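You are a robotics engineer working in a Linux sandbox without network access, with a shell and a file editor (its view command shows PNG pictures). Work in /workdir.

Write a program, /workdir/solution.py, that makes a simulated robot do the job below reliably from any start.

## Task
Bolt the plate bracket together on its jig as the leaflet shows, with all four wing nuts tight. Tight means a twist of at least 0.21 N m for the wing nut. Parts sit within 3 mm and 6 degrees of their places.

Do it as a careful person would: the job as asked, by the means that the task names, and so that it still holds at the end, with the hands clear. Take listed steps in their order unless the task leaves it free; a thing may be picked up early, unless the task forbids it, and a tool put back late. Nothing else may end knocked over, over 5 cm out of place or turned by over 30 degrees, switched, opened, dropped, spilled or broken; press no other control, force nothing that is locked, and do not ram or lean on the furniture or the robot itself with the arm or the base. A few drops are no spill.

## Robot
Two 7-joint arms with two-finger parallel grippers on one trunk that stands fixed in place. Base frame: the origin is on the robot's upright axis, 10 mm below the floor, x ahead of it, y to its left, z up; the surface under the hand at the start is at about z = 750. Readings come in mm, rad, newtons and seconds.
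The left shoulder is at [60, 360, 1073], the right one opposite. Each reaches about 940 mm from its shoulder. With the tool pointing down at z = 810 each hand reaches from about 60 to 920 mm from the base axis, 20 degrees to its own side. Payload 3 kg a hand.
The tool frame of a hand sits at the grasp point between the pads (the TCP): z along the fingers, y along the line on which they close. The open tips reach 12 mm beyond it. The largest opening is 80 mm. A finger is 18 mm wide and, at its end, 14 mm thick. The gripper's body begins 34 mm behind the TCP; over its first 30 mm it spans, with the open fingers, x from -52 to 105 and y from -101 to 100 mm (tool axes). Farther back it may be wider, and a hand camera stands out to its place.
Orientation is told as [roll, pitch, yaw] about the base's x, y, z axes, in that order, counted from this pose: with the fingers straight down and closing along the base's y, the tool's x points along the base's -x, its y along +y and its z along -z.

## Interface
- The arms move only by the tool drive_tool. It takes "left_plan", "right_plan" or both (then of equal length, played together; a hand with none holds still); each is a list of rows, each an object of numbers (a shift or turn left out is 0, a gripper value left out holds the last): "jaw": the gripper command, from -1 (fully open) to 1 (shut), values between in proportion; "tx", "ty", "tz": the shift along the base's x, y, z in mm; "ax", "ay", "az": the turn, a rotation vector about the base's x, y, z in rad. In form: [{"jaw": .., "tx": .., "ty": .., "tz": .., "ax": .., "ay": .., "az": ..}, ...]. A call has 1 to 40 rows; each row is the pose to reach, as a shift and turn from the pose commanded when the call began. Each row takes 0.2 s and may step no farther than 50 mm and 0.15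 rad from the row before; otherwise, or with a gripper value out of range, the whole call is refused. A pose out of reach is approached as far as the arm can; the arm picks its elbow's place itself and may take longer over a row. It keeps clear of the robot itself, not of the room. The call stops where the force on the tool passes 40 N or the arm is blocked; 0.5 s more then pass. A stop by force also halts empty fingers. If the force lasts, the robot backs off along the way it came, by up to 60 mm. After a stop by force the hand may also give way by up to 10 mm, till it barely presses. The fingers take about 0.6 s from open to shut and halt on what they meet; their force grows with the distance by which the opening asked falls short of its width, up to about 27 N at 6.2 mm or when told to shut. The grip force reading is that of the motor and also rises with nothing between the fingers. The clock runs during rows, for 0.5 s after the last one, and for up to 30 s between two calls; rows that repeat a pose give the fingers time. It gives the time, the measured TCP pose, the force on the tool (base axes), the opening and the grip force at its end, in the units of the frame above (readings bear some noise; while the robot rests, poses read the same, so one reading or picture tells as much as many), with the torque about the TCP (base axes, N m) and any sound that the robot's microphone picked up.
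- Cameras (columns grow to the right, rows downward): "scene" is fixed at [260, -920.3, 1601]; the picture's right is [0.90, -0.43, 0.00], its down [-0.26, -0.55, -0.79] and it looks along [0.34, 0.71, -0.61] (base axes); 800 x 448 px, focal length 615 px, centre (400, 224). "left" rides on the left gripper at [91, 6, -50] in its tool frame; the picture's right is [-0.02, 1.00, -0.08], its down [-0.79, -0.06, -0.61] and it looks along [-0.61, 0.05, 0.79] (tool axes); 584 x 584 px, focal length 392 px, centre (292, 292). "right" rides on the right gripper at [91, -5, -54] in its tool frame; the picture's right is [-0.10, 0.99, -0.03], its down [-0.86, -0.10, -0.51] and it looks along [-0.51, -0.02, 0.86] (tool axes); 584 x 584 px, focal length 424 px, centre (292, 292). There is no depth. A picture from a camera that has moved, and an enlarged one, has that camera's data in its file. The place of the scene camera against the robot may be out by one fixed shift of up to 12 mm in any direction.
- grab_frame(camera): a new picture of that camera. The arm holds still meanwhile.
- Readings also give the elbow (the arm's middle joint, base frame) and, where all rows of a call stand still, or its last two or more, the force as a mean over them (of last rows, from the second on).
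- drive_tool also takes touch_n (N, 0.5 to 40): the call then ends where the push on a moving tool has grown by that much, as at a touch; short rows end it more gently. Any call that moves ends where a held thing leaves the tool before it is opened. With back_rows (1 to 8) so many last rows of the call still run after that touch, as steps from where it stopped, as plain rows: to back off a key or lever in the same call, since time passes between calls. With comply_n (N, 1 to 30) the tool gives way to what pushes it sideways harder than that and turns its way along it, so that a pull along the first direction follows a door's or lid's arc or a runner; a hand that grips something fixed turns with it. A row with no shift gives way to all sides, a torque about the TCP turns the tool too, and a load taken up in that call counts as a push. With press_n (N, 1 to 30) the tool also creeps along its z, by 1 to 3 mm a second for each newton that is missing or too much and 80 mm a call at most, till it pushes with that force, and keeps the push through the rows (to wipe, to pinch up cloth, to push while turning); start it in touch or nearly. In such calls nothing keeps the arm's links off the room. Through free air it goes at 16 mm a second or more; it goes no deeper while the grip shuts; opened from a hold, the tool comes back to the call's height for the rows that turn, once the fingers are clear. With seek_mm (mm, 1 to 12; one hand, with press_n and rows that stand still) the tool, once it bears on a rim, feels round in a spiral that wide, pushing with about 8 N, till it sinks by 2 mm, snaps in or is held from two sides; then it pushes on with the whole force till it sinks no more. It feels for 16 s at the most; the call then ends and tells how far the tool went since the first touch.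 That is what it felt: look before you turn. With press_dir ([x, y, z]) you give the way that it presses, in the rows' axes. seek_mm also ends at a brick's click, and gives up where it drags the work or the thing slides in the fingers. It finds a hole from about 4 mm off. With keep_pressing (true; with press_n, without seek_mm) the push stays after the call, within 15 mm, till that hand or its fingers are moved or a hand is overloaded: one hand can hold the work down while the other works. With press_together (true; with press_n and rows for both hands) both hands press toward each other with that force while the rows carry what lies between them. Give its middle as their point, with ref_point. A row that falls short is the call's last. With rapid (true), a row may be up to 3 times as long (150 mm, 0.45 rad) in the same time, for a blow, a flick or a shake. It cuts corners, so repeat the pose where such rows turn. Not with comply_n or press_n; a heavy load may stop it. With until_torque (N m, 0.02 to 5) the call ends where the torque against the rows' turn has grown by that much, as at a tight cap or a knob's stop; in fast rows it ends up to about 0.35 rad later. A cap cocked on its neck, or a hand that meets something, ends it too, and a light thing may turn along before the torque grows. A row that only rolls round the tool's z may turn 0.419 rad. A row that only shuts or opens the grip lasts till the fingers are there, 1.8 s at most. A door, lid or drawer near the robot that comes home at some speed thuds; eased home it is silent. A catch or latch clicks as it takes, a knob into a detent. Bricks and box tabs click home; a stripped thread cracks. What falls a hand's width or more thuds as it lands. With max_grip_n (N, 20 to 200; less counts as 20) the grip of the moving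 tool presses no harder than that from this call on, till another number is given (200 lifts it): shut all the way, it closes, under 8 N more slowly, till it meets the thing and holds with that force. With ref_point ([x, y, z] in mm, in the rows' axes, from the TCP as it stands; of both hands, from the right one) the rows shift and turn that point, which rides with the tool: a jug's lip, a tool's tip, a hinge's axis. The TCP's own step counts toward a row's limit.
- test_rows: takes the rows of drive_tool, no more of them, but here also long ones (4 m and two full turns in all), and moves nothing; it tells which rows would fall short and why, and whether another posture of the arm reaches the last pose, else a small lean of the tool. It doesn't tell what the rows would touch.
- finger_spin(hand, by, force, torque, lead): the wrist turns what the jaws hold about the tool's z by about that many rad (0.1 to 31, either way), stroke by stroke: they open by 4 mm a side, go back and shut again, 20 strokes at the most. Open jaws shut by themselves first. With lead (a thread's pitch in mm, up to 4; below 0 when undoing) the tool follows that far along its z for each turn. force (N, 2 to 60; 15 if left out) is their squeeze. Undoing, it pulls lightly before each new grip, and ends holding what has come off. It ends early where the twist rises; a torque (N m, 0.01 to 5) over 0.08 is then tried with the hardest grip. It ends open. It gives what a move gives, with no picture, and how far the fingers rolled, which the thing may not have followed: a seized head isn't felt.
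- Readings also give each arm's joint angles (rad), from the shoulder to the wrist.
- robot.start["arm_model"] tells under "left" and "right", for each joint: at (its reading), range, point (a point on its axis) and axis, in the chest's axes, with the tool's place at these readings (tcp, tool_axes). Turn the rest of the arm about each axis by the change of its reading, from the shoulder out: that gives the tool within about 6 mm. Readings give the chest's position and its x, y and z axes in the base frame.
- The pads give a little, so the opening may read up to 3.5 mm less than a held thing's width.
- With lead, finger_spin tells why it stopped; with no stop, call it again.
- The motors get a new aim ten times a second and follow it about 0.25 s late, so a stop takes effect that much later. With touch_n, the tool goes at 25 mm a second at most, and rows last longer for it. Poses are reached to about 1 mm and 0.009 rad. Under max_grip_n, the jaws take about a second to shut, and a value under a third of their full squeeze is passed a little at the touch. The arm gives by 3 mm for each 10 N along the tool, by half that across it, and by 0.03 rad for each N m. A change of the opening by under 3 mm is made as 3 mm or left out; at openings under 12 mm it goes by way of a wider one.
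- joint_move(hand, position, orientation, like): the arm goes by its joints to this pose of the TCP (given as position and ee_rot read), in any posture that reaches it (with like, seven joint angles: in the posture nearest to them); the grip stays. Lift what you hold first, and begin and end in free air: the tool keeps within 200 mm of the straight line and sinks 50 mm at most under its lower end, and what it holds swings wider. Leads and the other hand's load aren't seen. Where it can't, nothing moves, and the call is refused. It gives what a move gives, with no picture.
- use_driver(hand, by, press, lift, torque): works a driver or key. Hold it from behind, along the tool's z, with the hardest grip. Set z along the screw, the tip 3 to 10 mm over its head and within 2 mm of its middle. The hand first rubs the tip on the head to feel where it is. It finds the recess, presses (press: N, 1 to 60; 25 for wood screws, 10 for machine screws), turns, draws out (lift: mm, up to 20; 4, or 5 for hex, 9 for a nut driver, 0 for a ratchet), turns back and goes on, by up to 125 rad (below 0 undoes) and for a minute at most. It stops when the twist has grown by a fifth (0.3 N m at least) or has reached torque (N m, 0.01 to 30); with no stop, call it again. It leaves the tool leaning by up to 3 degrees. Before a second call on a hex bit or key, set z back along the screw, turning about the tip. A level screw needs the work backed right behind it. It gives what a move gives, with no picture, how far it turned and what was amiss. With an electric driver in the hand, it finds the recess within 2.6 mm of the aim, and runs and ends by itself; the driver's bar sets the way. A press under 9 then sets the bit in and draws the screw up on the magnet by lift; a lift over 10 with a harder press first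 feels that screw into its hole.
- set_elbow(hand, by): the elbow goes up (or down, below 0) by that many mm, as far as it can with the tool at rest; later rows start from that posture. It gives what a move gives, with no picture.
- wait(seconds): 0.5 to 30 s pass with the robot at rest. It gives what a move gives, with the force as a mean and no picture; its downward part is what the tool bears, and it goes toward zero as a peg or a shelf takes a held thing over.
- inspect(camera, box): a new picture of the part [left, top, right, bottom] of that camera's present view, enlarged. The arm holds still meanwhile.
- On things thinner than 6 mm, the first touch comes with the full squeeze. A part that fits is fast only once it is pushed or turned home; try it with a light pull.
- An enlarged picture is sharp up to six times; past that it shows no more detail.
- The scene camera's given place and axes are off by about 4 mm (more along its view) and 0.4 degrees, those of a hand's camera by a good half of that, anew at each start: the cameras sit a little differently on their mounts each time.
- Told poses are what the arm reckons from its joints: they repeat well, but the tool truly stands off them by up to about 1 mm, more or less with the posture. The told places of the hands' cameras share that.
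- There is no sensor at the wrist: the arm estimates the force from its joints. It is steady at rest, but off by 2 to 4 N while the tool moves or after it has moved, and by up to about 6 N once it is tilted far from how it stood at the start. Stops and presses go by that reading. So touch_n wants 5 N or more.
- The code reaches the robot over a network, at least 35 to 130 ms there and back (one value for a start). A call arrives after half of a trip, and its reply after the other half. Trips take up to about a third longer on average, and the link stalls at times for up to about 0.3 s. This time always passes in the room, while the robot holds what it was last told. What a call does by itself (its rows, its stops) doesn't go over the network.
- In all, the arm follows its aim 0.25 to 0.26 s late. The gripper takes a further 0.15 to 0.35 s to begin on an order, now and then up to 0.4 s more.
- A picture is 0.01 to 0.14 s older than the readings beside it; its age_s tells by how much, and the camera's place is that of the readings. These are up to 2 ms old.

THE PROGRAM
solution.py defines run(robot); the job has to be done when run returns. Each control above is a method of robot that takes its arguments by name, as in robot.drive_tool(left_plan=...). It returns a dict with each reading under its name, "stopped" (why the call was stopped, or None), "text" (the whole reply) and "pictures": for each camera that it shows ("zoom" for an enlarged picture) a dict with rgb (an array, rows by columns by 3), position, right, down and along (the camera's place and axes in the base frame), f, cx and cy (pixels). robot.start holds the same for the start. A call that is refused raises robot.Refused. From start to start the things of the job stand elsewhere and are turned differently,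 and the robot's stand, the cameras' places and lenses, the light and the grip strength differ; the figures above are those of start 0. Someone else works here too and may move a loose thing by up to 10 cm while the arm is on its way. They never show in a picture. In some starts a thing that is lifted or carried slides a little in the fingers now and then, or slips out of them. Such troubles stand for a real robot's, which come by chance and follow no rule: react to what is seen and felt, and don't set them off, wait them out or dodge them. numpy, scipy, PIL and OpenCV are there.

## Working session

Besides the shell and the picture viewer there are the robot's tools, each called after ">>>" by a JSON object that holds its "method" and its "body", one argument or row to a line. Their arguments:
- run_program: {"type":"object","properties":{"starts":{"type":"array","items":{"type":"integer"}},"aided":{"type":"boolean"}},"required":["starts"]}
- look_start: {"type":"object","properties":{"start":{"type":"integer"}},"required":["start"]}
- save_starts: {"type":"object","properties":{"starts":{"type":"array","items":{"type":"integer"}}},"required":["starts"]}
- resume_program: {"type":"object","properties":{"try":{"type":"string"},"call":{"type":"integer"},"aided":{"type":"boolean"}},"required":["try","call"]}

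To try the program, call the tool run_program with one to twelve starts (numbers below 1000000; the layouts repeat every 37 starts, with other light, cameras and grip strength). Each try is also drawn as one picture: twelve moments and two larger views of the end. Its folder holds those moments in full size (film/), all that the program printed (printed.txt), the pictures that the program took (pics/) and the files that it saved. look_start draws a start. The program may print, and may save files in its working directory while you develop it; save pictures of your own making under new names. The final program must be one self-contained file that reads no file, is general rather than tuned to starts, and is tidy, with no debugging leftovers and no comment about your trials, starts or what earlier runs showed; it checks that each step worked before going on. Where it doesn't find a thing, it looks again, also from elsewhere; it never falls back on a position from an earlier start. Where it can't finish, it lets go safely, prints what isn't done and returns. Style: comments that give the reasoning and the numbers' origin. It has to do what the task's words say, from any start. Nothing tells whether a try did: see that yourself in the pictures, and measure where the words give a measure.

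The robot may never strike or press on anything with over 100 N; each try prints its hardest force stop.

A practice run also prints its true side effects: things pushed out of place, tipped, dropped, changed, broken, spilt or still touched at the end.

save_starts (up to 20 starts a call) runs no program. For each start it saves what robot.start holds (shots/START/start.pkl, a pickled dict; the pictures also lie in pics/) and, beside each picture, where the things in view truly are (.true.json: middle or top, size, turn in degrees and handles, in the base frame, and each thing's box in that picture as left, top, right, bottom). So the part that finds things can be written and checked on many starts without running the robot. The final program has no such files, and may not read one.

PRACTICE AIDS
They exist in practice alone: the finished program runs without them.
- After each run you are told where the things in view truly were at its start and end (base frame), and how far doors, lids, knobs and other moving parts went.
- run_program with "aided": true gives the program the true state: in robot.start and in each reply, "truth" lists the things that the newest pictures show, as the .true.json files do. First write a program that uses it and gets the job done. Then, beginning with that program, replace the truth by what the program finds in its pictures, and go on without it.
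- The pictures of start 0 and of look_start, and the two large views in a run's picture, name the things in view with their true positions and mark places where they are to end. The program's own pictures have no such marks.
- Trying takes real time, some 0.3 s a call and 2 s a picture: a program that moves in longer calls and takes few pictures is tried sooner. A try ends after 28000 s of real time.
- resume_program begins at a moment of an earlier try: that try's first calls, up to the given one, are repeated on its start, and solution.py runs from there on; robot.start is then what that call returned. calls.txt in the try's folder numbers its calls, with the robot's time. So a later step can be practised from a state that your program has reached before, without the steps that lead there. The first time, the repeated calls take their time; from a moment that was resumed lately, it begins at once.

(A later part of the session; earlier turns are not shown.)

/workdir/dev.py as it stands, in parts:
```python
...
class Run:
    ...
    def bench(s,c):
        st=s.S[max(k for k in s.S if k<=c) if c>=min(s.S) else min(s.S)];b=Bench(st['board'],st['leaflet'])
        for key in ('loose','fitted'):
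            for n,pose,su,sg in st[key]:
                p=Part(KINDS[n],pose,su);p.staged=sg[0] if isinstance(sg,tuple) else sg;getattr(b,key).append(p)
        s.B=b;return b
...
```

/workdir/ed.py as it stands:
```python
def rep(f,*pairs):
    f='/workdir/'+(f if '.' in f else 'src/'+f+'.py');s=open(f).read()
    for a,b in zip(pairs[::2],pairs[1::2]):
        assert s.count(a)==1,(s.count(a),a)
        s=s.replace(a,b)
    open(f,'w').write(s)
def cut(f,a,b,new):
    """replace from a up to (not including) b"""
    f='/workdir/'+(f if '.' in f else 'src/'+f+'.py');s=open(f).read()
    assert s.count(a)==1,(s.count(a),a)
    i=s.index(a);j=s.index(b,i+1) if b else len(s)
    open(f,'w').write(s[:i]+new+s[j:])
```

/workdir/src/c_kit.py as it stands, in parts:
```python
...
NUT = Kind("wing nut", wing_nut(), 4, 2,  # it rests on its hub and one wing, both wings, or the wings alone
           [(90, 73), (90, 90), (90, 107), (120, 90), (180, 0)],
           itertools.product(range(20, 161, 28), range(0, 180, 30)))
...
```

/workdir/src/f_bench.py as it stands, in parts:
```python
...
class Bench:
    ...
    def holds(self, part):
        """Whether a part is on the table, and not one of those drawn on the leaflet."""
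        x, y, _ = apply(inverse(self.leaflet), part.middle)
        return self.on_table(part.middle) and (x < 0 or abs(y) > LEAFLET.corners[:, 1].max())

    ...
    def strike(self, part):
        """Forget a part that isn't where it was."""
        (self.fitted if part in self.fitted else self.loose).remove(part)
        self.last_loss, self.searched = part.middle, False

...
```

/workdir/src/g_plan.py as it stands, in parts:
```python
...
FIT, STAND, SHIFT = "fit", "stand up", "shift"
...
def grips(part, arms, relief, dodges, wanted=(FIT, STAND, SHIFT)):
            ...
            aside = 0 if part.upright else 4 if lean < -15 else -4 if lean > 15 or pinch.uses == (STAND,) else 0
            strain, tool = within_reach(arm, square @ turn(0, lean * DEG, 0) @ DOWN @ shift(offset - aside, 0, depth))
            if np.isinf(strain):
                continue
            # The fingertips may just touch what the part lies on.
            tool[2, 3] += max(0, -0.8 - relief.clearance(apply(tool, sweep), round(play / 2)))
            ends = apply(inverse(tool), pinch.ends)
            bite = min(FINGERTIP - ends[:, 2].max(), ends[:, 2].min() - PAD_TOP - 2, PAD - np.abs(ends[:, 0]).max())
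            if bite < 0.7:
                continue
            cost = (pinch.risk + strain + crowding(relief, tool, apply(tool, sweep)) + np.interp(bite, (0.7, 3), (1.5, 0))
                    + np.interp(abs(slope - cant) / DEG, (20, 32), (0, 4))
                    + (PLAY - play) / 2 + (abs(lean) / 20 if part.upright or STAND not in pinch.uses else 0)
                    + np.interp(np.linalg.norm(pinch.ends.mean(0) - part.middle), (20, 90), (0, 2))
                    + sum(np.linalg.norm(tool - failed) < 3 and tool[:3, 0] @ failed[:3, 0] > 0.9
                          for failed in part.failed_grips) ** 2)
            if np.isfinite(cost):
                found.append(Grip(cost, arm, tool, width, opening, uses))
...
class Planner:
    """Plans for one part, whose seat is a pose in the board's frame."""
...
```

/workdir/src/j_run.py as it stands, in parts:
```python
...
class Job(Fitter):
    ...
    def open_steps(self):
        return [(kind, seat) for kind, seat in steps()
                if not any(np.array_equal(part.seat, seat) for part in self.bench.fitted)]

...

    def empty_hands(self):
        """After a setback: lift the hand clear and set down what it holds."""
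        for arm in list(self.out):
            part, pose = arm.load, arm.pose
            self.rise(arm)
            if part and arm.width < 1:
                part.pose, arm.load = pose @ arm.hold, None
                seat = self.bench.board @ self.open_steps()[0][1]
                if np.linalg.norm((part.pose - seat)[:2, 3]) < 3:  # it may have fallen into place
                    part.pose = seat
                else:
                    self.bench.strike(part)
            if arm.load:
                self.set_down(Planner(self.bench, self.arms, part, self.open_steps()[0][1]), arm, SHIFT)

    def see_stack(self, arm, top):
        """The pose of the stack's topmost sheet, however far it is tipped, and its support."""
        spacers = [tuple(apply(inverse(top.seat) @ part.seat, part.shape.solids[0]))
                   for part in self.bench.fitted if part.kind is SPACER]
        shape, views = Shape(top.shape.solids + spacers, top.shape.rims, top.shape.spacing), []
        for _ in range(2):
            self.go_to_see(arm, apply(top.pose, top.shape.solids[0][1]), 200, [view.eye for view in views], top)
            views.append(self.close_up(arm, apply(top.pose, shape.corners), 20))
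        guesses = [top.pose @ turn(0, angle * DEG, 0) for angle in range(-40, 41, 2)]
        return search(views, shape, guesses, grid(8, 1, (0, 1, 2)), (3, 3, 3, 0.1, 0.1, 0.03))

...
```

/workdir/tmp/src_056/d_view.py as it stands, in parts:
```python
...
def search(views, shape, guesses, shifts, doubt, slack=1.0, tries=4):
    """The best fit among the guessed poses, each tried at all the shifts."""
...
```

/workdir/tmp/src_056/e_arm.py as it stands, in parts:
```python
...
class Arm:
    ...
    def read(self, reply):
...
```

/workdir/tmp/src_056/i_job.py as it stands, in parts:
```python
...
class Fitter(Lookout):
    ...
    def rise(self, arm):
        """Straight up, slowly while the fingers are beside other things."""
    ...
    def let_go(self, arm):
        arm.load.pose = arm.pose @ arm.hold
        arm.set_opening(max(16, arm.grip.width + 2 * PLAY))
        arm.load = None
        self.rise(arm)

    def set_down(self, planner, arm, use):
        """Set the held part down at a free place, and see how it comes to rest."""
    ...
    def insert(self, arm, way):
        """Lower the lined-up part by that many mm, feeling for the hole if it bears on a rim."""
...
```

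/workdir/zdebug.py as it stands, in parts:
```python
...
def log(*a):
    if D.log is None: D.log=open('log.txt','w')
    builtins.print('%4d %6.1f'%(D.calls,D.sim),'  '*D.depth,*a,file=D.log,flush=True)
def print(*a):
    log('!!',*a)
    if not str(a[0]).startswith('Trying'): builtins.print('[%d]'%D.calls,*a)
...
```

```bash
cd /workdir && W=170 ./lg 059 299 755 870 | grep -v "identify\|survey"; ./tr 059 299 790 797 | cut -c1-200; ./tr 059 299 825 830 | cut -c1-200; sed -n 60,200p src/e_arm.py
```

```text
758 . {'touch_n': 8.0} F [-0.5, 0.9, 0.7] T [-0.2, -0.04, 0.06] w 26.1 at [-62.2 -53.1 13.8 ] ['stopped in row 5 (left hand): the force on the tool changed by as much as 
759 lower -> 1.7 L [-61.6 -52.8 12.1 ] lean6 roll-162
761 !! Trying again: the fingers didn't take the washer as planned.
764 see_jig -> left [1.1 -0.0 0. ] t0.0 y0.0 [0.98]
764 check_stack 
768 measure -> left [-61.3 -52.6 0.76] t0.7 y-10.3 [0.93]
768 choose washer [90. 48.6]
768 move -> fit washer at [-61.3 -52.6 0.11] t0.7 y-10.3 cost 3.2 grip 2.5 L [-62.3 -52.6 12.1 ] lean6 roll18
772 measure -> left [-61.3 -52.5 0.81] t0.6 y4.3 [0.93]
772 move -> fit washer at [-61.3 -52.5 0.1 ] t0.6 y4.3 cost 3.2 grip 2.5 L [-62.3 -52.6 12.1 ] lean6 roll18
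776 lower -> 1.6 L [-62.3 -52.6 12.1 ] lean6 roll18
778 . {} F [0.5, 0.2, -0.9] T [-0.05, -0.05, 0.08] w 0.0 at [-61.8 -52.9 17.6 ] ['stopped in row 3 (left hand): the held thing left the tool
779 !! Trying again: the fingers didn't take the washer as planned.
782 see_jig -> left [1.4 -0.3 0. ] t0.0 y-0.0 [0.97]
782 check_stack 
786 measure -> left [-61.2 -52.9 0.78] t1.2 y11.3 [0.86]
786 choose washer [90. 48.6]
786 move -> fit washer at [-61.2 -52.9 0.19] t1.2 y11.3 cost 3.8 grip 3.1 L [-62.1 -53.0 12.1 ] lean6 roll-162
790 measure -> left [-61.0 -52.9 0.81] t1.5 y11.2 [0.82]
790 move -> fit washer at [-61.0 -52.9 0.24] t1.5 y11.2 cost 3.8 grip 3.0 L [-62.0 -53. 12.1 ] lean6 roll-162
794 lower -> 1.7 L [-62.0 -53. 12.1 ] lean6 roll-162
795 . {} F [-0.4, -0.8, 3.4] T [-0.05, 0.02, 0.05] w 0.0 at [-62.2 -53.0 15.3 ] ['stops so far: 1, the hardest at 101 N', 'stopped in row 1 (left hand): the force on the 
796 !! Trying again: the fingers didn't take the washer as planned.
799 see_jig -> left [1.3 -0.2 0. ] t0.0 y0.0 [0.97]
799 check_stack 
803 measure -> left [-60.9 -51.6 0.97] t0.4 y42.1 [0.88]
803 choose washer [90. 48.6]
803 move -> fit washer at [-60.9 -51.6 0.07] t0.4 y42.1 cost 4.2 grip 3.5 L [-61.9 -51.7 12.1 ] lean6 roll18
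807 measure -> left [-60.8 -51.7 1. ] t1.5 y51.9 [0.87]
807 move -> fit washer at [-60.8 -51.7 0.24] t1.5 y51.9 cost 4.3 grip 3.4 L [-61.8 -51.7 12.1 ] lean6 roll18
807 nudge -> L [-60.8 -51.7 14.07] lean0 roll14 5 way [-37.1 -14.9 -0.02]
810 lower -> 0.3 L [-60.8 -51.7 14.07] lean0 roll14
811 . {'press_n': 5, 'press_dir': [0, 0, -1]} F [4.5, 2.0, 5.7] T [-0.1, 0.04, 0.0] w 0.0 at [-96.0 -66.2 14.38] ['stops so far: 1, the hardest at 101 N']
815 see_jig -> left [1.2 -0.1 0. ] t0.0 y0.0 [0.97]
818 choose washer [90. 48.6]
818 move -> fit washer at [-82.4 -61.8 0.13] t0.8 y9.9 cost 2.4 grip 1.7 L [-83.2 -62.3 12.1 ] lean6 roll49
822 measure -> left [-83.4 -62.5 0.92] t1.6 y26.2 [0.86]
822 move -> fit washer at [-83.4 -62.5 0.26] t1.6 y26.2 cost 2.3 grip 1.6 L [-84.4 -62.6 12.1 ] lean6 roll19
826 . {'touch_n': 8.0} F [0.8, 1.1, -2.4] T [-0.23, 0.03, -0.03] w 26.4 at [-84.3 -62.7 13.79] ['stops so far: 1, the hardest at 101 N', 'stopped in row 5 (left hand): th
827 lower -> 1.4 L [-84.4 -62.6 12.1 ] lean6 roll19
829 . {} F [0.2, 1.5, -0.8] T [-0.1, -0.06, -0.04] w 0.0 at [-84.6 -61.8 14.88] ['stops so far: 2, the hardest at 101 N', 'stopped in row 3 (left hand): the force on the 
830 !! Trying again: the fingers didn't take the washer as planned.
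833 see_jig -> left [1.3 -0.0 0. ] t0.0 y-0.0 [0.95]
833 check_stack 
837 measure -> left [-83.5 -62.4 0.86] t1.3 y10.5 [0.82]
837 choose washer [90. 48.6]
837 move -> fit washer at [-83.5 -62.4 0.21] t1.3 y10.5 cost 2.4 grip 1.6 L [-84.3 -63.0 12.1 ] lean6 roll50
841 measure -> left [-83.5 -62.6 0.99] t0.7 y25.4 [0.83]
841 move -> fit washer at [-83.5 -62.6 0.12] t0.7 y25.4 cost 2.4 grip 1.7 L [-84.3 -63.2 12.1 ] lean6 roll50
845 lower -> 1.3 L [-84.3 -63.2 12.1 ] lean6 roll50
847 . {} F [0.7, 0.1, -2.6] T [-0.09, 0.02, 0.05] w 0.0 at [-85.2 -64.1 17.79] ['stops so far: 2, the hardest at 101 N', 'stopped in row 3 (left hand): the held thing lef
848 !! Trying again: the fingers didn't take the washer as planned.
851 see_jig -> left [1.6 -0.1 0. ] t0.0 y0.1 [0.99]
851 check_stack 
855 measure -> left [-82.0 -61.4 1.08] t0.3 y12.2 [0.85]
855 choose washer [90. 48.6]
855 move -> fit washer at [-82.0 -61.4 0.05] t0.3 y12.2 cost 2.4 grip 1.7 L [-83.0 -61.4 12.1 ] lean6 roll-161
859 measure -> left [-82.1 -61.5 0.69] t0.4 y11.5 [0.93]
859 move -> fit washer at [-82.1 -61.5 0.06] t0.4 y11.5 cost 2.5 grip 1.7 L [-83.0 -61.6 12.1 ] lean6 roll-161
863 . {'touch_n': 8.0} F [0.6, 0.4, 0.1] T [-0.13, -0.14, 0.07] w 26.1 at [-82.8 -61.5 13.89] ['stops so far: 2, the hardest at 101 N', 'stopped in row 5 (left hand): the
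864 lower -> 1.6 L [-83.0 -61.6 12.1 ] lean6 roll-161
866 !! Trying again: the fingers didn't take the washer as planned.
869 see_jig -> left [1.4 -0.2 0. ] t0.0 y-0.0 [0.95]
869 check_stack 
791 1485.5 l at [-62.6 -53.1 92.6] r-162 err [0.5 0.1 -0.7] [-0. 0. -0.1] F [0.7 -0.5 -1.1] 0.02 w 26.1 
793 1486.9 l at [-62.4 -52.7 26.2] r-162 err [0.3 -0.3 -0.1] [-0. 0. -0.2] F [-0.4 0.3 -0.7] 0.07 w 26.1 
794 1488.5 l at [-62.3 -53. 13.8] r-162 err [0.3 -0. -1.7] [-0. 0. -0.1] F [-0.1 0. 2.2] 0.12 w 26.1 
795 1489.6 l at [-62.2 -53.1 15.3] r-162 err [0.2 0.1 -3.2] [0. -0.1 -0.1] F [-0.4 -0.8 3.4] 0.05 w 0.0 STOP
796 1491.6 l at [-62.4 -53.2 15.3] r-162 err [0.2 0.1 0. ] [-0. 0.1 0. ] F [1.1 -0.1 -0.5] 0.06 w 26.1 
797 1493.6 l at [-61.7 -52.3 90.7] r-162 err [-0.6 -0.7 1.1] [-0. 0.1 0. ] F [0. 1.2 -1.8] 0.1 w 26.1 
825 1576.5 l at [-84.5 -62.7 26.2] r19 err [0.1 0. -0.1] [0.4 0. 0.3] F [0.2 0.5 -1.5] 0.08 w 26.4 
826 1578.2 l at [-84.3 -62.8 13.8] r19 err [-0.1 0.1 -1.7] [0.4 0. 0.3] F [0.8 1.1 -2.4] -0.03 w 26.4 STOP
827 1579.2 l at [-84.3 -62.8 13.6] r19 err [-0.1 0.1 -1.5] [0.1 0. 0.2] F [0.1 1.7 2.1] 0.0 w 26.4 
828 1580.8 l at [-84. -62.8 13.7] r19 err [-0.4 0.2 -1.6] [0. 0.1 0.2] F [0.3 1.6 2.4] 0.01 w 15.6 
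829 1581.8 l at [-84.7 -61.9 14.9] r19 err [0.2 -0.8 3.2] [-0. -0.1 0.2] F [0.2 1.5 -0.8] -0.04 w 0.0 STOP
830 1583.3 l at [-84.7 -61.9 15. ] r19 err [0. 0. -0.1] [0. 0. 0.] F [0.6 0.4 -2.3] -0.02 w 26.1 
        self.load = self.grip = self.hold = None  # the part in the hand, how it was taken, its pose in the tool's frame
        self.skyline = None  # the relief that the load is carried over

    def read(self, reply):
        self.pose = shift(reply[self.side + "_position"])
        self.pose[:3, :3] = Rotation.from_euler("xyz", reply[self.side + "_ee_rot"]).as_matrix() @ DOWN[:3, :3]
        self.force = np.array(reply[self.side + "_wrist_force"])
        self.torque = np.array(reply[self.side + "_torque"])
        self.width = reply[self.side + "_width"]
        self.joints = np.array(reply[self.side + "_joint angles"])
        return reply["stopped"]

    def bearing(self, point):
        return heading(point - self.shoulder)

    def attitude(self, pose):
        """The tool's lean from the vertical (a rotation vector) and its roll about
        its own axis, counted from the arm's bearing as the last joint counts it."""
        lean = aligning(-UP, pose[:3, 2])
        roll = heading(-(inverse(lean) @ pose)[:3, 0]) - self.bearing(pose[:3, 3])
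        return rotvec(lean), wrap(roll - self.roll_range.mean()) + self.roll_range.mean()

    @property
    def roll(self):
        return self.attitude(self.aim)[1]

    def posed(self, point, lean=(0, 0, 0), roll=0.0):
        return shift(point) @ turn(lean) @ turn(0, 0, self.bearing(point) + roll) @ DOWN

    def strain(self, pose):
        """0 for a pose that the arm takes with ease, about 1 for each joint near its limit,
        infinite beyond. The wrist lies 207 mm behind the TCP and 88 mm beside the tool's
        axis; upper arm and forearm span 719 mm. Close by, the forearm hangs steeply,
        and the wrist can't bend the tool outward past it."""
        along = pose[:3, 2]
        span = pose[:3, 3] - 207 * along - self.shoulder
        stretch = np.linalg.norm(span - 88 * unit(span - (span @ along) * along))
        roll = self.attitude(pose)[1]
        spare_roll = min(roll - self.roll_range[0], self.roll_range[1] - roll)
        outward = np.arcsin(along[:2] @ unit(span[:2]))
        if not 240 < stretch < 712 or spare_roll < 0.25 or outward > np.interp(stretch, (300, 700), (10, 50)) * DEG:
            return np.inf
        return np.interp(stretch, (240, 330, 670, 712), (1, 0, 0, 1)) + np.interp(spare_roll, (0.25, 0.8), (1, 0))

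    def effort(self, pose):
        """The seconds that it takes to get to a pose."""
        return max(np.linalg.norm(pose[:3, 3] - self.aim[:3, 3]) / 200, abs(self.attitude(pose)[1] - self.roll) / 0.7)

    def drive(self, poses, opening=None, stride=45.0, swing=0.14, rest=0, **options):
        """Go through the poses in rows of at most stride (mm) and swing (rad), then
        stand still for so many rows. Gives why the arm was stopped, or None."""
        path = [self.aim]
        for pose in poses:
            start = path[-1]
            way, angle = pose[:3, 3] - start[:3, 3], rotvec(pose @ inverse(start))
            count = int(max(1, np.ceil(np.linalg.norm(way) / stride), np.ceil(np.linalg.norm(angle) / swing)))
            path += [placed(turn(angle * share) @ start, start[:3, 3] + way * share)
                     for share in np.arange(1, count + 1) / count]
        path = path[1:] + path[-1:] * rest
        for first in range(0, len(path), 40):
            part = path[first:first + 40]
            rows = [dict(zip(("tx", "ty", "tz", "ax", "ay", "az"),
                             np.r_[pose[:3, 3] - self.aim[:3, 3], rotvec(pose @ inverse(self.aim))].tolist()))
                    for pose in part]
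            if opening is not None:
                rows[0]["jaw"] = float(1 - opening / 40)
            stopped = self.read(self.robot.drive_tool(**{self.side + "_plan": rows}, **options))
            self.aim = self.pose if stopped else part[-1]
            if stopped:
                return stopped
        return None

    def error(self, pose):
        return np.r_[pose[:3, 3] - self.pose[:3, 3], rotvec(pose @ inverse(self.pose))]

    def settle_at(self, pose, via=()):
        """Come as near to a pose in free air as the arm's steps allow; the aim keeps the correction."""
        stopped = self.drive([*via, pose], stride=12, rest=2)
        miss = self.error(pose)[:3]
        if not stopped and np.abs(miss[:2]).max() > 0.6:
            stopped = self.drive([shift(miss * (np.abs(miss) > 0.6)) @ pose], rest=2)
        return stopped

    def spin(self, angle, sink=0.0, step=0.4, opening=None, **options):
        """Roll about the tool's axis, clockwise as seen from above, and sink by so many mm meanwhile."""
        shares = np.linspace(0, 1, 2 + int(abs(angle) / step))[1:]
        poses = [shift(0, 0, -sink * share) @ self.aim @ turn(0, 0, angle * share) for share in shares]
        try:
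            return self.drive(poses, opening, swing=0.41, rest=2, **options)
        except self.robot.Refused:  # only rows that the robot counts as pure rolls may be so long
            return self.drive(poses, opening, rest=2, **options)

    @property
    def twisted(self):
        """Near its base the arm may swing its shoulder half round, and then works at its joints' limits."""
        return np.abs(self.joints[[0, 2]]).max() > 1.8

    def tool_at(self, joints):
        """The tool's pose at these joint angles."""
        model, pose = self.model, shift(self.robot.start["chest position"])
        for point, axis, angle in zip(model["point"], model["axis"], joints - model["at"]):
            pose = pose @ about(point, turn(angle * np.array(axis)))
        return pose @ np.r_[np.c_[np.transpose(model["tool_axes"]), model["tcp"]], [(0, 0, 0, 1)]]

    def swing(self, pose, joints):
        """Go to a pose by the joints, in the posture nearest to these angles, if the robot finds a way."""
        orientation = Rotation.from_matrix((pose @ DOWN)[:3, :3]).as_euler("xyz")
        with contextlib.suppress(self.robot.Refused):
            stopped = self.read(self.robot.joint_move(hand=self.side, position=pose[:3, 3].tolist(),
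                                                      orientation=orientation.tolist(), like=joints.tolist()))
            self.aim = self.pose if stopped else pose

    def reached(self, pose):
        """Whether the tool has come to a pose. If not, it is to go on from where it is."""
        there = np.abs(self.error(pose) / AIM_STEP).max() < 6
        self.aim = self.aim if there else self.pose
        return there

    def set_opening(self, opening):
        self.drive([self.aim], opening, rest=2)

    def outline(self):
        """Points of the hand and its load, in the tool's frame."""
        load = [apply(self.hold, self.load.shape.corners)] if self.load else []
        return np.vstack([BODY_SKIN, finger_skin(round(self.width)), *load])

    def fingers(self):
        return [(FINGER, self.pose @ turn(0, 0, angle) @ shift(0, self.width / 2, 0)) for angle in (0, np.pi)]

    def look(self, points, margin):
        """An enlarged picture of the points with a margin (mm) round them."""
        local = apply(inverse(self.pose @ self.mount @ self.correction), np.atleast_2d(points))
        pixels = self.picture_size / 2 + self.focal * local[:, :2] / local[:, 2:]
        side = np.ptp(pixels, axis=0).max() + 2 * margin * self.focal / local[:, 2].min()
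        side = int(np.clip(side, self.picture_size / 6, self.picture_size))  # sharp up to six times
        corner = np.clip((pixels.min(0) + pixels.max(0) - side) / 2, 0, self.picture_size - side).astype(int)
        picture = self.robot.inspect(camera=self.side, box=np.r_[corner, corner + side].tolist())["pictures"]["zoom"]
        return View(picture["rgb"], picture["f"], (picture["cx"], picture["cy"]),
                    camera_pose(picture) @ self.correction, self.fingers())
```

```bash
cd /workdir && cat > tmp/t.py <<'E'
import re,glob
for f in sorted(glob.glob('/workdir/runs/0[3-5]*/log.txt')):
    L=open(f).read().split('\n')
    for i,l in enumerate(L):
        if l.strip().endswith('pick'):
            m=None
            for k in (1,2,3,4,5,6):
                m=m or re.search(r'move -> (\w+) washer at \[\s*(\S+)\s+(\S+)\s+([-\d.]+)\s*\] t(\S+).* ([LR]) .*?([\d.]+)\s*\] lean(\d+)',L[i-k]) if 'move ->' in L[i-k] or m else None
                if 'move ->' in L[i-k]: break
            if not m: continue
            z=float(m[4])
            if not (abs(z)<1.5 or abs(z+9)<1.5): continue
            low=res=''
            for n in L[i+1:i+12]:
                if 'lower ->' in n: low=n.split('->')[1].split()[0]
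                if 'passed its limit' in n: res+=' FORCE '+n.split('limit at')[1][:5]
                if 'pick ->' in n: res+=' OK '+n.split('->')[1][:7];break
                if '!!' in n: res+=' FAIL';break
            print(f.split('/')[3],L[i].split()[0],m[1],m[2],m[3],z,'t',m[5],m[6],'z',m[7],'lean',m[8],'short',low,res)
E
python3 tmp/t.py | tail -70; grep -h "passed its limit" runs/0[3-5]*/log.txt | sed -E 's/.*limit at ([0-9]+) N.*/\1/' | sort -n | tr '\n' ' '
```

```text
031_start117 434 fit -70.15 -260.78 0.18 t 1.1 L z 11.22 lean 0 short 1.63  OK  w 16.7
041_start148 754 fit -117.01 -102.32 0.2 t 1.3 L z 11.21 lean 0 short 1.21  OK  w 16.8
041_start152 434 fit -68.78 -251.15 0.25 t 1.6 L z 11.22 lean 0 short 1.27  OK  w 16.5
044_start185 578 fit -108.94 -185.21 0.09 t 0.6 L z 11.21 lean 0 short 0.94  OK  w 15.7
044_start191 356 fit -67.57 -267.1 0.11 t 0.7 L z 11.22 lean 0 short 1.42  FAIL
044_start191 376 fit -42.75 -317.32 0.15 t 0.9 L z 11.22 lean 0 short 1.25  OK  w 15.8
050_start191 842 fit -68.64 -122.44 0.27 t 1.7 L z 11.22 lean 0 short 1.29  OK  w 15.8
052_start224 733 fit -74. -297.79 0.22 t 1.4 L z 11.21 lean 0 short 1.12  OK  w 15.6
052_start238 408 fit -67.03 -221.32 0.2 t 1.3 L z 11.21 lean 0 short 0.97  OK  w 16.0
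056_start263 482 fit -66.8 -250.28 0.13 t 0.8 L z 11.21 lean 0 short 1.40  OK  w 15.7
056_start266 396 fit -53.88 -174.71 0.1 t 0.6 L z 11.22 lean 0 short 1.03  OK  w 15.7
056_start266 457 fit -62.43 -220.84 0.08 t 0.5 L z 11.22 lean 0 short 0.93  OK  w 15.5
059_start296 1342 fit -61.68 16.72 0.1 t 0.7 L z 12.08 lean 6 short 1.08  FAIL
059_start296 1360 fit -61.66 17.3 0.19 t 1.2 L z 12.08 lean 6 short 1.08  FAIL
059_start296 1378 fit -61.44 17.22 0.09 t 0.6 L z 12.08 lean 6 short 1.08  FAIL
059_start296 1410 fit -81.61 24.76 0.05 t 0.3 L z 12.08 lean 6 short 1.27  FORCE  42 N FAIL
059_start296 1428 fit -81.24 24.14 0.07 t 0.4 L z 12.09 lean 6 short 1.27  FAIL
059_start296 1446 fit -81.25 23.92 0.08 t 0.5 L z 12.08 lean 6 short 1.17  FORCE  56 N FAIL
059_start296 1478 fit -98.82 2.49 0.15 t 1.0 L z 11.21 lean 0 short 0.93  OK  w 16.6
059_start299 754 fit -60.67 -52.81 0.05 t 0.3 L z 12.1 lean 6 short 1.70  FAIL
059_start299 772 fit -61.36 -52.55 0.1 t 0.6 L z 12.1 lean 6 short 1.60  FAIL
059_start299 790 fit -61.06 -52.93 0.24 t 1.5 L z 12.1 lean 6 short 1.70  FORCE  101  FAIL
059_start299 822 fit -83.47 -62.57 0.26 t 1.6 L z 12.1 lean 6 short 1.49  FORCE  46 N FAIL
059_start299 841 fit -83.53 -62.67 0.12 t 0.7 L z 12.1 lean 6 short 1.38  FAIL
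059_start299 859 fit -82.12 -61.57 0.06 t 0.4 L z 12.1 lean 6 short 1.69  FAIL
059_start299 892 fit -89.36 -86.25 0.12 t 0.8 L z 11.22 lean 0 short 1.47  OK  w 15.6
059_start304 1048 fit -60.32 -182.07 0.32 t 2.1 R z 11.21 lean 0 short 1.35  OK  w 15.8
059_start307 428 fit -62.77 -179.42 0.15 t 1.0 L z 11.21 lean 0 short 0.36  OK  w 16.0
40 40 40 40 40 40 40 40 40 40 40 40 40 40 40 40 40 40 40 40 40 40 40 40 40 40 40 40 40 40 40 41 42 43 46 47 52 56 89 101 
```

```bash
cd /workdir && cat > tmp/e.py <<'E'
import sys; sys.path.insert(0,'/workdir')
from ed import *
rep('src/g_plan.py',"            if bite < 0.7:\n","            if bite < 1.1:  # a shutting finger would ride up on the part\n")
cut('src/j_run.py',"    def empty_hands(self):","    def see_stack(",'''    def empty_hands(self):
        """After a setback: lift the hand clear and set down what it holds."""
        for arm in list(self.out):
            if not (part := arm.load):
                self.rise(arm)
                continue
            pose, seat = arm.pose @ arm.hold, self.open_steps()[0][1]
            *aside, above = (pose - self.bench.board @ seat)[:3, 3]
            over_seat = np.linalg.norm(aside) < 3
            if part.kind is NUT and over_seat and above < 12:  # once it has caught the thread, it would lift the bracket
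                self.let_go(arm)
            self.rise(arm)
            if arm.load and arm.width > 1:
                self.set_down(Planner(self.bench, self.arms, part, seat), arm, SHIFT)
            elif over_seat:  # it may have fallen into place
                part.pose, arm.load = self.bench.board @ seat, None
            else:
                part.pose, arm.load = pose, None
                self.bench.strike(part)

''')
E
python3 tmp/e.py; grep -n -A26 "def empty_hands" src/j_run.py | tail -8; ./build.sh; python3 t13.py 059_start299:768:washer | tail -3; for s in 296 298 304 309 306; do echo == $s; grep -E '!!|note_fitted' runs/059_start$s/log.txt | sed -E 's/ +/ /g; s/Trying again: //; s/ real.*//; s/^ ?([0-9]+) [0-9.]+ /\1 /; s/note_fitted -> [a-z ]+/#/; s/!! the (left|right) arm was stopped.*INJECTED./INJ/; s/!! //; s/the fingers //; s/ is where one was seen.//' | cut -c1-60 | tr '\n' ';'; echo; done
```

```text
142-
143-    def see_stack(self, arm, top):
144-        """The pose of the stack's topmost sheet, however far it is tipped, and its support."""
145-        spacers = [tuple(apply(inverse(top.seat) @ part.seat, part.shape.solids[0]))
146-                   for part in self.bench.fitted if part.kind is SPACER]
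147-        shape, views = Shape(top.shape.solids + spacers, top.shape.rims, top.shape.spacing), []
148-        for _ in range(2):
149-            self.go_to_see(arm, apply(top.pose, top.shape.solids[0][1]), 200, [view.eye for view in views], top)
2337 solution.py
059_start299 [-61.4 -52.6   0.1] t0.7 y-10.3
  move ('shift', np.float64(5.0), array([-3.9, -1.1, 11.1]), array([ 0.,  0., -1.])) 5.1s
  drag ('left', 5, '[-61.4 -52.6  13.8] t180.0 y1.6', array([-38., -14.,  -0.])) 47.2s
== 296
118 #1;130 the right arm was stopped on its way: stopped in row 5 (;159 #2;176 INJ;194 no bolt;228 INJ;278 #3;294 INJ;318 INJ;345 INJ;393 #4;433 #5;451 #6;470 #7;488 #8;521 INJ;528 no spacer;614 INJ;638 INJ;730 #9;748 INJ;755 no spacer;831 no spacer was found that can be taken.;907 no spacer was found that can be taken.;976 no spacer was found that can be taken.;1005 #10;1027 #11;1046 #12;1064 #13;1083 #14;1099 the right arm was stopped on its way: stopped in row 12;1166 no washer was found that can be taken.;1237 no washer was found that can be taken.;1314 no washer was found that can be taken.;1332 the left arm was stopped on its way: stopped in row 7 (;1349 didn't take the washer as planned.;1367 didn't take the washer as planned.;1384 didn't take the washer as planned.;1417 didn't take the washer as planned.;1435 didn't take the washer as planned.;1452 didn't take the washer as planned.;1492 #15;1533 #16;1574 #17;1587 INJ;1626 INJ;1674 #18;1724 the left arm was stopped on its way up: stopped in row ;1745 fitted 18;
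== 298
106 the bolt has slid in the fingers.;135 #1;158 #2;177 #3;196 #4;214 #5;232 #6;247 INJ;254 #7;276 the spacer didn't go down onto its seat.;300 didn't take the spacer as planned.;323 INJ;354 #8;392 #9;431 #10;449 #11;467 #12;485 #13;498 INJ;511 didn't take the washer as planned.;596 the washer didn't go down onto its seat.;601 the left arm was stopped on its way down: stopped in row;609 the washer isn't where it was let go.;713 #14;737 #15;752 INJ;799 #16;818 the wing nut isn't where it was let go.;847 #17;907 #18;921 INJ;980 INJ;1033 the left arm was stopped on its way: stopped in row 7 (;1091 #19;1107 The bracket is bolted together, with all four wing nuts;1109 fitted 19;
== 304
124 #1;146 #2;159 INJ;175 no bolt;286 the bolt didn't go down onto its seat.;318 INJ;339 no bolt;386 #3;438 INJ;478 the bolt has slid in the fingers.;515 INJ;536 no bolt;574 INJ;643 #4;662 #5;676 INJ;683 no liner;764 the liner can't be fitted as it is held.;782 no liner;864 #6;882 #7;900 #8;915 INJ;922 #9;968 #10;986 #11;1000 INJ;1025 #12;1044 #13;1063 #14;1081 #15;1105 the wing nut isn't where it was let go.;1138 #16;1180 #17;1220 #18;1235 INJ;1282 #19;1300 The bracket is bolted together, with all four wing nuts;1302 fitted 19;
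== 309
109 the bolt has slid in the fingers.;142 #1;156 the bolt has slid in the fingers.;183 INJ;194 no bolt;242 #2;258 the right arm was stopped on its way down: stopped in ro;308 INJ;323 no bolt;400 #3;507 the bolt isn't where it was let go.;547 INJ;570 INJ;609 the bolt has slid in the fingers.;650 #4;668 #5;681 INJ;688 no liner;759 #6;778 #7;790 the right arm was stopped on its way: stopped in row 9 (;821 #8;839 #9;877 #10;889 INJ;907 INJ;931 #11;944 INJ;967 #12;979 the left arm was stopped on its way: stopped in row 10 (;1002 the washer has slid in the fingers.;1024 INJ;1031 no washer;1056 #13;1074 #14;1080 the washer isn't as it was seen.;1093 the washer isn't as it was seen.;1137 #15;1177 #16;1217 #17;1259 #18;1272 INJ;1356 #19;1372 The bracket is bolted together, with all four wing nuts;1374 fitted 19;
== 306
132 #1;145 INJ;183 #2;217 the bolt has slid in the fingers.;249 the bolt has slid in the fingers.;252 INJ;353 #3;434 no bolt was found that can be taken.;527 no bolt was found that can be taken.;641 no bolt was found that can be taken.;734 #4;752 #5;765 INJ;792 #6;810 #7;820 didn't take the spacer as planned.;851 #8;890 #9;928 #10;941 INJ;991 #11;1009 #12;1027 #13;1045 #14;1063 #15;1078 INJ;1127 #16;1173 #17;1257 #18;1330 INJ;1332 the left arm was stopped on its way: stopped in row 13 ;1492 INJ;1619 met something on their way to the wing nut.;1635 met something on their way to the wing nut.;1655 INJ;1766 fitted 15;
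```

```bash
cd /workdir && W=130 ./lg 059 296 748 1000 | grep -v "survey" | head -50; echo; W=130 ./lg 059 296 1099 1325 | grep -v "survey" | head -40; echo; W=130 ./lg 059 306 353 720 | grep -v "survey" | grep -v "None \[0.*,.*," | head -40
```

```text
748 . {} F [1.3, -1.2, 0.2] T [0.06, 0.05, 0.19] w 0.0 at [-1.1 89.6 94.21] 
748 !! Trying again: the left arm was stopped on its way: INJECTED.
751 see_jig -> left [0.3 0.0 0. ] t0.0 y0.1 [0.82]
751 check_stack 
751 choose spacer [90. 29.6]
755 measure -> left None [0.14]
755 !! Trying again: no spacer is where one was seen.
758 see_jig -> left [0.1 -0.0 0. ] t0.0 y0.1 [0.8]
758 check_stack 
771 identify -> [-46.3 -118.4 8.41] spacer [-30.5 -105.0 20.09] t93.8 y29.3 [0.52, 0.15, 0.15]
779 measure -> left None [0.3]
795 identify -> [269.3 -243.9 32.68] None [0.27, 0.16, 0.19]
815 identify -> [-227.1 386.8 -0.58] spacer [-229.3 383.4 8.68] t78.1 y50.9 [0.52, 0.2, 0.19]
819 measure -> left None [0.51]
831 measure -> left None [0.15]
831 choose spacer [90. 29.6]
831 !! Trying again: no spacer was found that can be taken.
834 see_jig -> left [0.1 -0.1 0. ] t0.0 y0.0 [0.81]
834 check_stack 
841 identify -> [-26.1 383.3 8.05] None [0.15, 0.06, 0.07]
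848 identify -> [-46.6 -118.4 8.41] None [0.5, 0.18, 0.17]
853 identify -> [-227.3 81.5 -1.06] None [0.38, 0.13, 0.12]
856 identify -> [-212.1 -58.9 8.36] None [0.7, 0.38, 0.29]
859 identify -> [99.5 380.1 8.12] None [0.32, 0.06, 0.17]
867 identify -> [266.9 -243.2 32.75] None [0.28, 0.11, 0.15]
871 identify -> [-226.5 388.0 -0.74] spacer [-229.8 380.3 9.02] t80.5 y-49.0 [0.52, 0.19, 0.22]
875 measure -> left None [0.47]
890 identify -> [99.1 395.0 -0.83] None [0.36, 0.16, 0.23]
891 identify -> [71.6 389.8 -0.74] None [0.18, 0.06, 0.15]
894 identify -> [-146.4 331.5 8.35] None [0.17, 0.16, 0.13]
902 identify -> [-220.7 -391.2 -0.88] None [0.51, 0.1, 0.15]
907 measure -> left None [0.14]
907 choose spacer [90. 29.6]
907 !! Trying again: no spacer was found that can be taken.
910 see_jig -> left [0.2 -0.0 0. ] t0.0 y0.1 [0.8]
910 check_stack 
923 identify -> [-46.5 -118.3 8.41] None [0.5, 0.16, 0.22]
926 identify -> [-211.6 -54.8 8.28] None [0.53, 0.34, 0.27]
935 identify -> [162.5 185.6 -0.61] None [0.38, 0.12, 0.34]
944 identify -> [-225.2 388.3 -0.25] None [0.48, 0.22, 0.24]
959 identify -> [99.7 391.3 -0.79] None [0.35, 0.23, 0.24]
962 identify -> [-145.0 333.8 8.35] None [0.18, 0.1, 0.15]
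968 identify -> [101.5 -389.3 1.72] None [0.43, 0.13, 0.14]
971 identify -> [-159.4 -388.8 8.33] wing nut [-160.3 -372.3 6.77] t89.8 y27.3 [0.41, 0.36, 0.75]
976 measure -> left None [0.15]
976 choose spacer [90. 29.6]
976 !! Trying again: no spacer was found that can be taken.
979 see_jig -> left [0.2 -0.0 0. ] t0.0 y0.1 [0.82]
979 check_stack 
982 identify -> [7.4 62.9 38.22] spacer [13.4 66.2 29.92] t0.3 y1.2 [0.93, 0.77, 0.24]

1099 . {} F [-0.6, 1.1, -0.4] T [-0.05, -0.35, 0.17] w 0.0 at [-124.3 -60.5 37.82] ['stopped in row 12 (right hand): the held thin
1099 !! Trying again: the right arm was stopped on its way: stopped in row 12 (right hand): the held thing left the tool
1102 see_jig -> right [1.0 -2.1 0. ] t0.0 y-0.1 [0.97]
1102 check_stack 
1119 identify -> [157.6 182.7 -0.75] None [0.51, 0.13]
1122 identify -> [143.2 -234.0 -0.62] None [0.16, 0.27]
1140 identify -> [105.5 -388.4 -0.79] None [0.57, 0.17]
1144 identify -> [-225.0 387.4 4.63] None [0.97, 0.17]
1166 measure -> left None [0.08]
1166 choose washer [90. 48.6]
1166 !! Trying again: no washer was found that can be taken.
1169 see_jig -> left [0.3 -0.7 0. ] t0.0 y0.0 [0.96]
1169 check_stack 
1172 identify -> [-211.1 -57.1 8.36] None [0.47, 0.29]
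1177 identify -> [-201.9 5.2 8.36] wing nut [-211.5 -12.1 6.56] t90.0 y178.7 [0.32, 0.9]
1189 identify -> [157.3 181.1 -0.76] None [0.24, 0.18]
1192 identify -> [151.1 -238.0 6.69] None [0.76, 0.21]
1196 identify -> [-219.7 48.9 8.27] None [0.4, 0.33]
1210 identify -> [104.2 -389.0 1.4 ] None [0.54, 0.14]
1232 identify -> [97.8 389.6 1.94] None [0.51, 0.2]
1233 identify -> [67.0 391.5 -0.81] None [0.19, 0.1]
1237 measure -> left None [0.08]
1237 choose washer [90. 48.6]
1237 !! Trying again: no washer was found that can be taken.
1240 see_jig -> left [0.1 -0.7 -0. ] t0.0 y0.0 [0.94]
1240 check_stack 
1243 identify -> [-214.2 53.8 8.4 ] None [0.41, 0.29]
1244 identify -> [-211.6 -57.4 8.36] None [0.44, 0.33]
1259 identify -> [-43.7 -121.8 8.41] None [0.63, 0.2]
1274 identify -> [-214.6 -389.0 8.29] None [1.0, 0.16]
1283 identify -> [152.2 186.0 -0.85] None [0.53, 0.2]
1290 identify -> [-226.1 387.5 -0.73] None [0.37, 0.2]
1310 identify -> [99.6 391.6 -0.78] None [0.56, 0.21]
1314 measure -> left None [0.09]
1314 choose washer [90. 48.6]
1314 !! Trying again: no washer was found that can be taken.
1317 see_jig -> left [0.2 -0.9 -0. ] t0.0 y0.0 [0.93]
1317 check_stack 
1320 identify -> [-127.6 -64.8 22.01] washer [-125.9 -60.1 14.2 ] t1.0 y0.6 [0.94, 0.33]
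1320 choose washer [90. 48.6]

353 note_fitted -> bolt 3 real 688
353 fit -> ['[-0.5 30.4 18.41] t1.3 y-0.1'] [0.65]
356 identify -> [-80.0 -214.1 8.36] washer [-85.3 -225.3 12.52] t3.3 y2.3 [0.25, 0.57, 0.8, 0.31]
359 identify -> [-94.5 -160.5 8.35] washer [-86.6 -169.6 11.93] t0.2 y-2.4 [0.23, 0.58, 0.93, 0.34]
363 identify -> [20.0 29.6 18.4 ] bolt [-1.9 30.7 22.05] t0.7 y0.0 [0.85, 0.38, 0.35, 0.24]
373 identify -> [-207.1 -269.5 8.34] wing nut [-206.0 -264.6 6.82] t90.3 y-9.1 [0.26, 0.4, 0.38, 0.91]
376 identify -> [29.4 37.2 18.03] bolt [10.7 30.0 23.52] t18.4 y-146.2 [0.77, 0.38, 0.17, 0.47]
385 identify -> [-76.5 -174.4 8.34] washer [-86.3 -173.1 12. ] t0.4 y-2.0 [0.31, 0.55, 0.92, 0.31]
392 identify -> [-196.5 -288.2 8.33] wing nut [-206.2 -265.1 6.55] t90.4 y-9.5 [0.28, 0.27, 0.15, 0.87]
393 identify -> [-90.3 -341.4 18.08] washer [-86.7 -345.4 12.46] t3.2 y1.7 [0.26, 0.56, 0.79, 0.23]
415 identify -> [-108.9 -392.1 -0.63] spacer [-123.9 -387.7 0.35] t0.3 y10.7 [0.23, 0.98, 0.76, 0.31]
434 measure -> left None [0.13]
434 choose bolt [90. 17.8]
434 !! Trying again: no bolt was found that can be taken.
437 see_jig -> left [-0.0 -0.3 0. ] t0.0 y-0.1 [0.75]
437 check_stack 
441 measure -> left [0.0 -90.2 18.38] t0.2 y-0.2 [0.89]
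445 measure -> left [-0.7 -30.1 18.9 ] t0.4 y-1.4 [0.85]
449 measure -> left [-0.2 29.8 18.35] t0.1 y-0.2 [0.86]
452 identify -> [17.5 30.5 18.14] bolt [-0.3 30.2 22.14] t1.5 y-0.3 [0.87, 0.67, 0.18, 0.55]
453 identify -> [29.0 36.4 18.06] bolt [-0.3 30.2 22. ] t0.6 y9.9 [0.72, 0.39, 0.22, 0.5]
454 identify -> [-39.0 -141.5 8.41] wing nut [-55.8 -150.1 6.6 ] t89.9 y50.1 [0.24, 0.32, 0.56, 0.85]
457 identify -> [-87.8 -158.9 8.36] washer [-86.3 -169.1 11.92] t0.3 y-2.4 [0.31, 0.54, 0.97, 0.33]
458 identify -> [-200.7 -14.3 8.37] wing nut [-198.2 -37.2 7.08] t93.9 y-127.5 [0.47, 0.52, 0.34, 0.83]
479 identify -> [98.9 -387.5 8.1 ] spacer [83.7 -374.2 9.35] t90.4 y90.0 [0.37, 0.53, 0.07, 0.16]
483 measure -> right None [0.43]
490 identify -> [-198.9 -286.6 8.35] wing nut [-206.4 -265.8 6.8 ] t90.4 y-9.8 [0.28, 0.35, 0.2, 0.92]
527 measure -> left None [0.14]
527 choose bolt [90. 17.8]
527 !! Trying again: no bolt was found that can be taken.
530 see_jig -> left [0.0 -0.0 0. ] t0.0 y-0.1 [0.76]
530 check_stack 
534 measure -> left [-0.1 -90.0 19.09] t0.2 y-0.2 [0.88]
538 measure -> left [-0.4 -29.8 18.47] t0.6 y-2.0 [0.9]
542 measure -> left [-0.0 30.1 18.28] t0.3 y-0.2 [0.88]
545 identify -> [17.8 31.8 18.14] bolt [-0.7 30.3 22.14] t0.6 y-0.9 [0.78, 0.63, 0.18, 0.39]
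547 identify -> [-40.0 -140.8 8.41] wing nut [-56.1 -149.9 6.68] t89.6 y48.4 [0.24, 0.38, 0.59, 0.86]
550 identify -> [-89.4 -160.2 8.36] washer [-86.2 -169.3 11.91] t0.4 y-2.9 [0.31, 0.57, 0.96, 0.36]
551 identify -> [-199.8 -15.4 8.37] wing nut [-198.3 -37.1 6.85] t90.0 y-127.7 [0.43, 0.5, 0.39, 0.83]
556 identify -> [-78.8 -274.5 8.41] washer [-84.2 -285.3 11.93] t0.5 y0.4 [0.24, 0.66, 0.94, 0.32]
```

```bash
cd /workdir && W=130 ./lg 059 306 252 353 | grep -v "survey" | grep -v "None \[0.*,.*," | head -30;  W=130 ./lg 059 306 641 734 | grep -v "survey" | grep -v "None \[0.*,.*," | head -20; ls runs/059_start296/d07[56]* runs/059_start296/d083* runs/059_start296/d098* runs/059_start296/d110* runs/059_start296/d117* runs/059_start296/d131* | xargs -n1 basename | tr '\n' ' '
```

```text
252 . {} F [-0.3, 0.5, 0.8] T [0.03, 0.02, -0.1] w 0.0 at [-52.3 -71.2 115.89] 
252 !! Trying again: the left arm was stopped on its way: INJECTED.
255 see_jig -> left [-0.0 -0.2 -0. ] t0.0 y-0.1 [0.76]
255 check_stack 
259 measure -> left [0.2 -90.1 18.26] t0.3 y0.1 [0.79]
263 measure -> left [-0.7 -30.2 18.49] t0.2 y-1.1 [0.86]
287 identify -> [-75.7 -174.1 8.34] washer [-86.2 -173.2 11.74] t0.3 y-1.2 [0.37, 0.55, 0.93, 0.34]
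294 identify -> [-197.1 -287.6 8.33] wing nut [-206.4 -265. 6.56] t90.5 y-9.5 [0.38, 0.25, 0.22, 0.86]
313 identify -> [-101.1 -395.7 -0.8 ] spacer [-124.8 -387.4 0.61] t2.1 y9.6 [0.17, 0.88, 0.17, 0.22]
329 measure -> left None [0.15]
333 measure -> left None [0.17]
333 choose bolt [30. 17.8]
333 move -> fit bolt at [36.4 -204.1 0.02] t0.2 y34.3 cost 1.3 grip 1.3 L [34.6 -203.2 36.66] lean22 roll1
337 measure -> left [36.3 -203.9 0.64] t0.2 y33.5 [0.9]
337 move -> fit bolt at [36.3 -203.9 0.02] t0.2 y33.5 cost 1.3 grip 1.3 L [34.6 -202.9 36.65] lean22 roll1
341 lower -> 0.4 L [34.6 -202.9 36.65] lean22 roll1
344 pick -> w 4.7 hold [11.8 -0.0 35.19]
347 check_hold -> [-0.4 0.0 -0.17] [-0.2 -1.1 -0.65] [0.76]
349 line_up -> part at [0.1 29.8 25.34] t0.1 y0.1 [0.76, 0.75]
350 lower -> 1.2 L [-0.7 31.9 53.73] lean21 roll-49
353 note_fitted -> bolt 3 real 688
353 fit -> ['[-0.5 30.4 18.41] t1.3 y-0.1'] [0.65]
641 measure -> left None [0.11]
641 choose bolt [90. 17.8]
641 !! Trying again: no bolt was found that can be taken.
644 see_jig -> left [-0.2 -0.3 -0. ] t0.0 y-0.1 [0.76]
644 check_stack 
648 measure -> left [-0.1 -90.2 18.47] t0.2 y-0.2 [0.89]
652 measure -> left [-0.5 -30. 18.26] t0.5 y-1.5 [0.93]
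656 measure -> left [-0.0 29.8 18. ] t0.1 y0.7 [0.88]
659 identify -> [19.2 34.8 18.38] bolt [0.5 30.0 21.63] t0.1 y37.0 [0.77, 0.43, 0.22, 0.42]
660 identify -> [-35.9 -143.0 8.43] wing nut [-55.9 -150.0 6.61] t89.6 y49.4 [0.34, 0.45, 0.21, 0.8]
670 identify -> [32.5 36.8 18.1 ] bolt [7.8 29.1 27. ] t103.0 y128.8 [0.68, 0.23, 0.2, 0.29]
674 measure -> left [7.8 28.9 27.85] t112.9 y145.8 [0.6]
674 choose bolt [90. 17.8]
674 move -> shift bolt at [7.8 28.9 27.84] t112.9 y145.8 cost 4.6 grip 0.0 L [33.9 37.8 23.16] lean0 roll30
678 measure -> left [7.8 29.4 28.53] t114.8 y142.1 [0.6]
678 move -> shift bolt at [7.8 29.4 28.55] t114.8 y142.1 cost 4.6 grip 0.0 L [34.0 36.8 22.99] lean0 roll27
682 lower -> 1.0 L [34.0 36.8 22.99] lean0 roll27
685 pick -> w 4.5 hold [27.2 -0. -4.54]
687 check_hold -> [-0.1 0.0 -0.05] [-0.0 -0.5 0.55] [0.65]
689 lower -> -0.1 L [-169.1 157.3 14.47] lean0 roll-161
d0751.jpg d0753.jpg d0755.jpg d0758.jpg d0760.jpg d0762.jpg d0764.jpg d0766.jpg d0768.jpg d0831.jpg d0834.jpg d0836.jpg d0838.jpg d0981.jpg d0982.jpg d0984.jpg d0986.jpg d0988.jpg d1102.jpg d1104.jpg d1106.jpg d1108.jpg d1171.jpg d1172.jpg d1174.jpg d1176.jpg d1177.jpg d1179.jpg d1310.jpg d1312.jpg d1314.jpg d1317.jpg d1319.jpg 
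```

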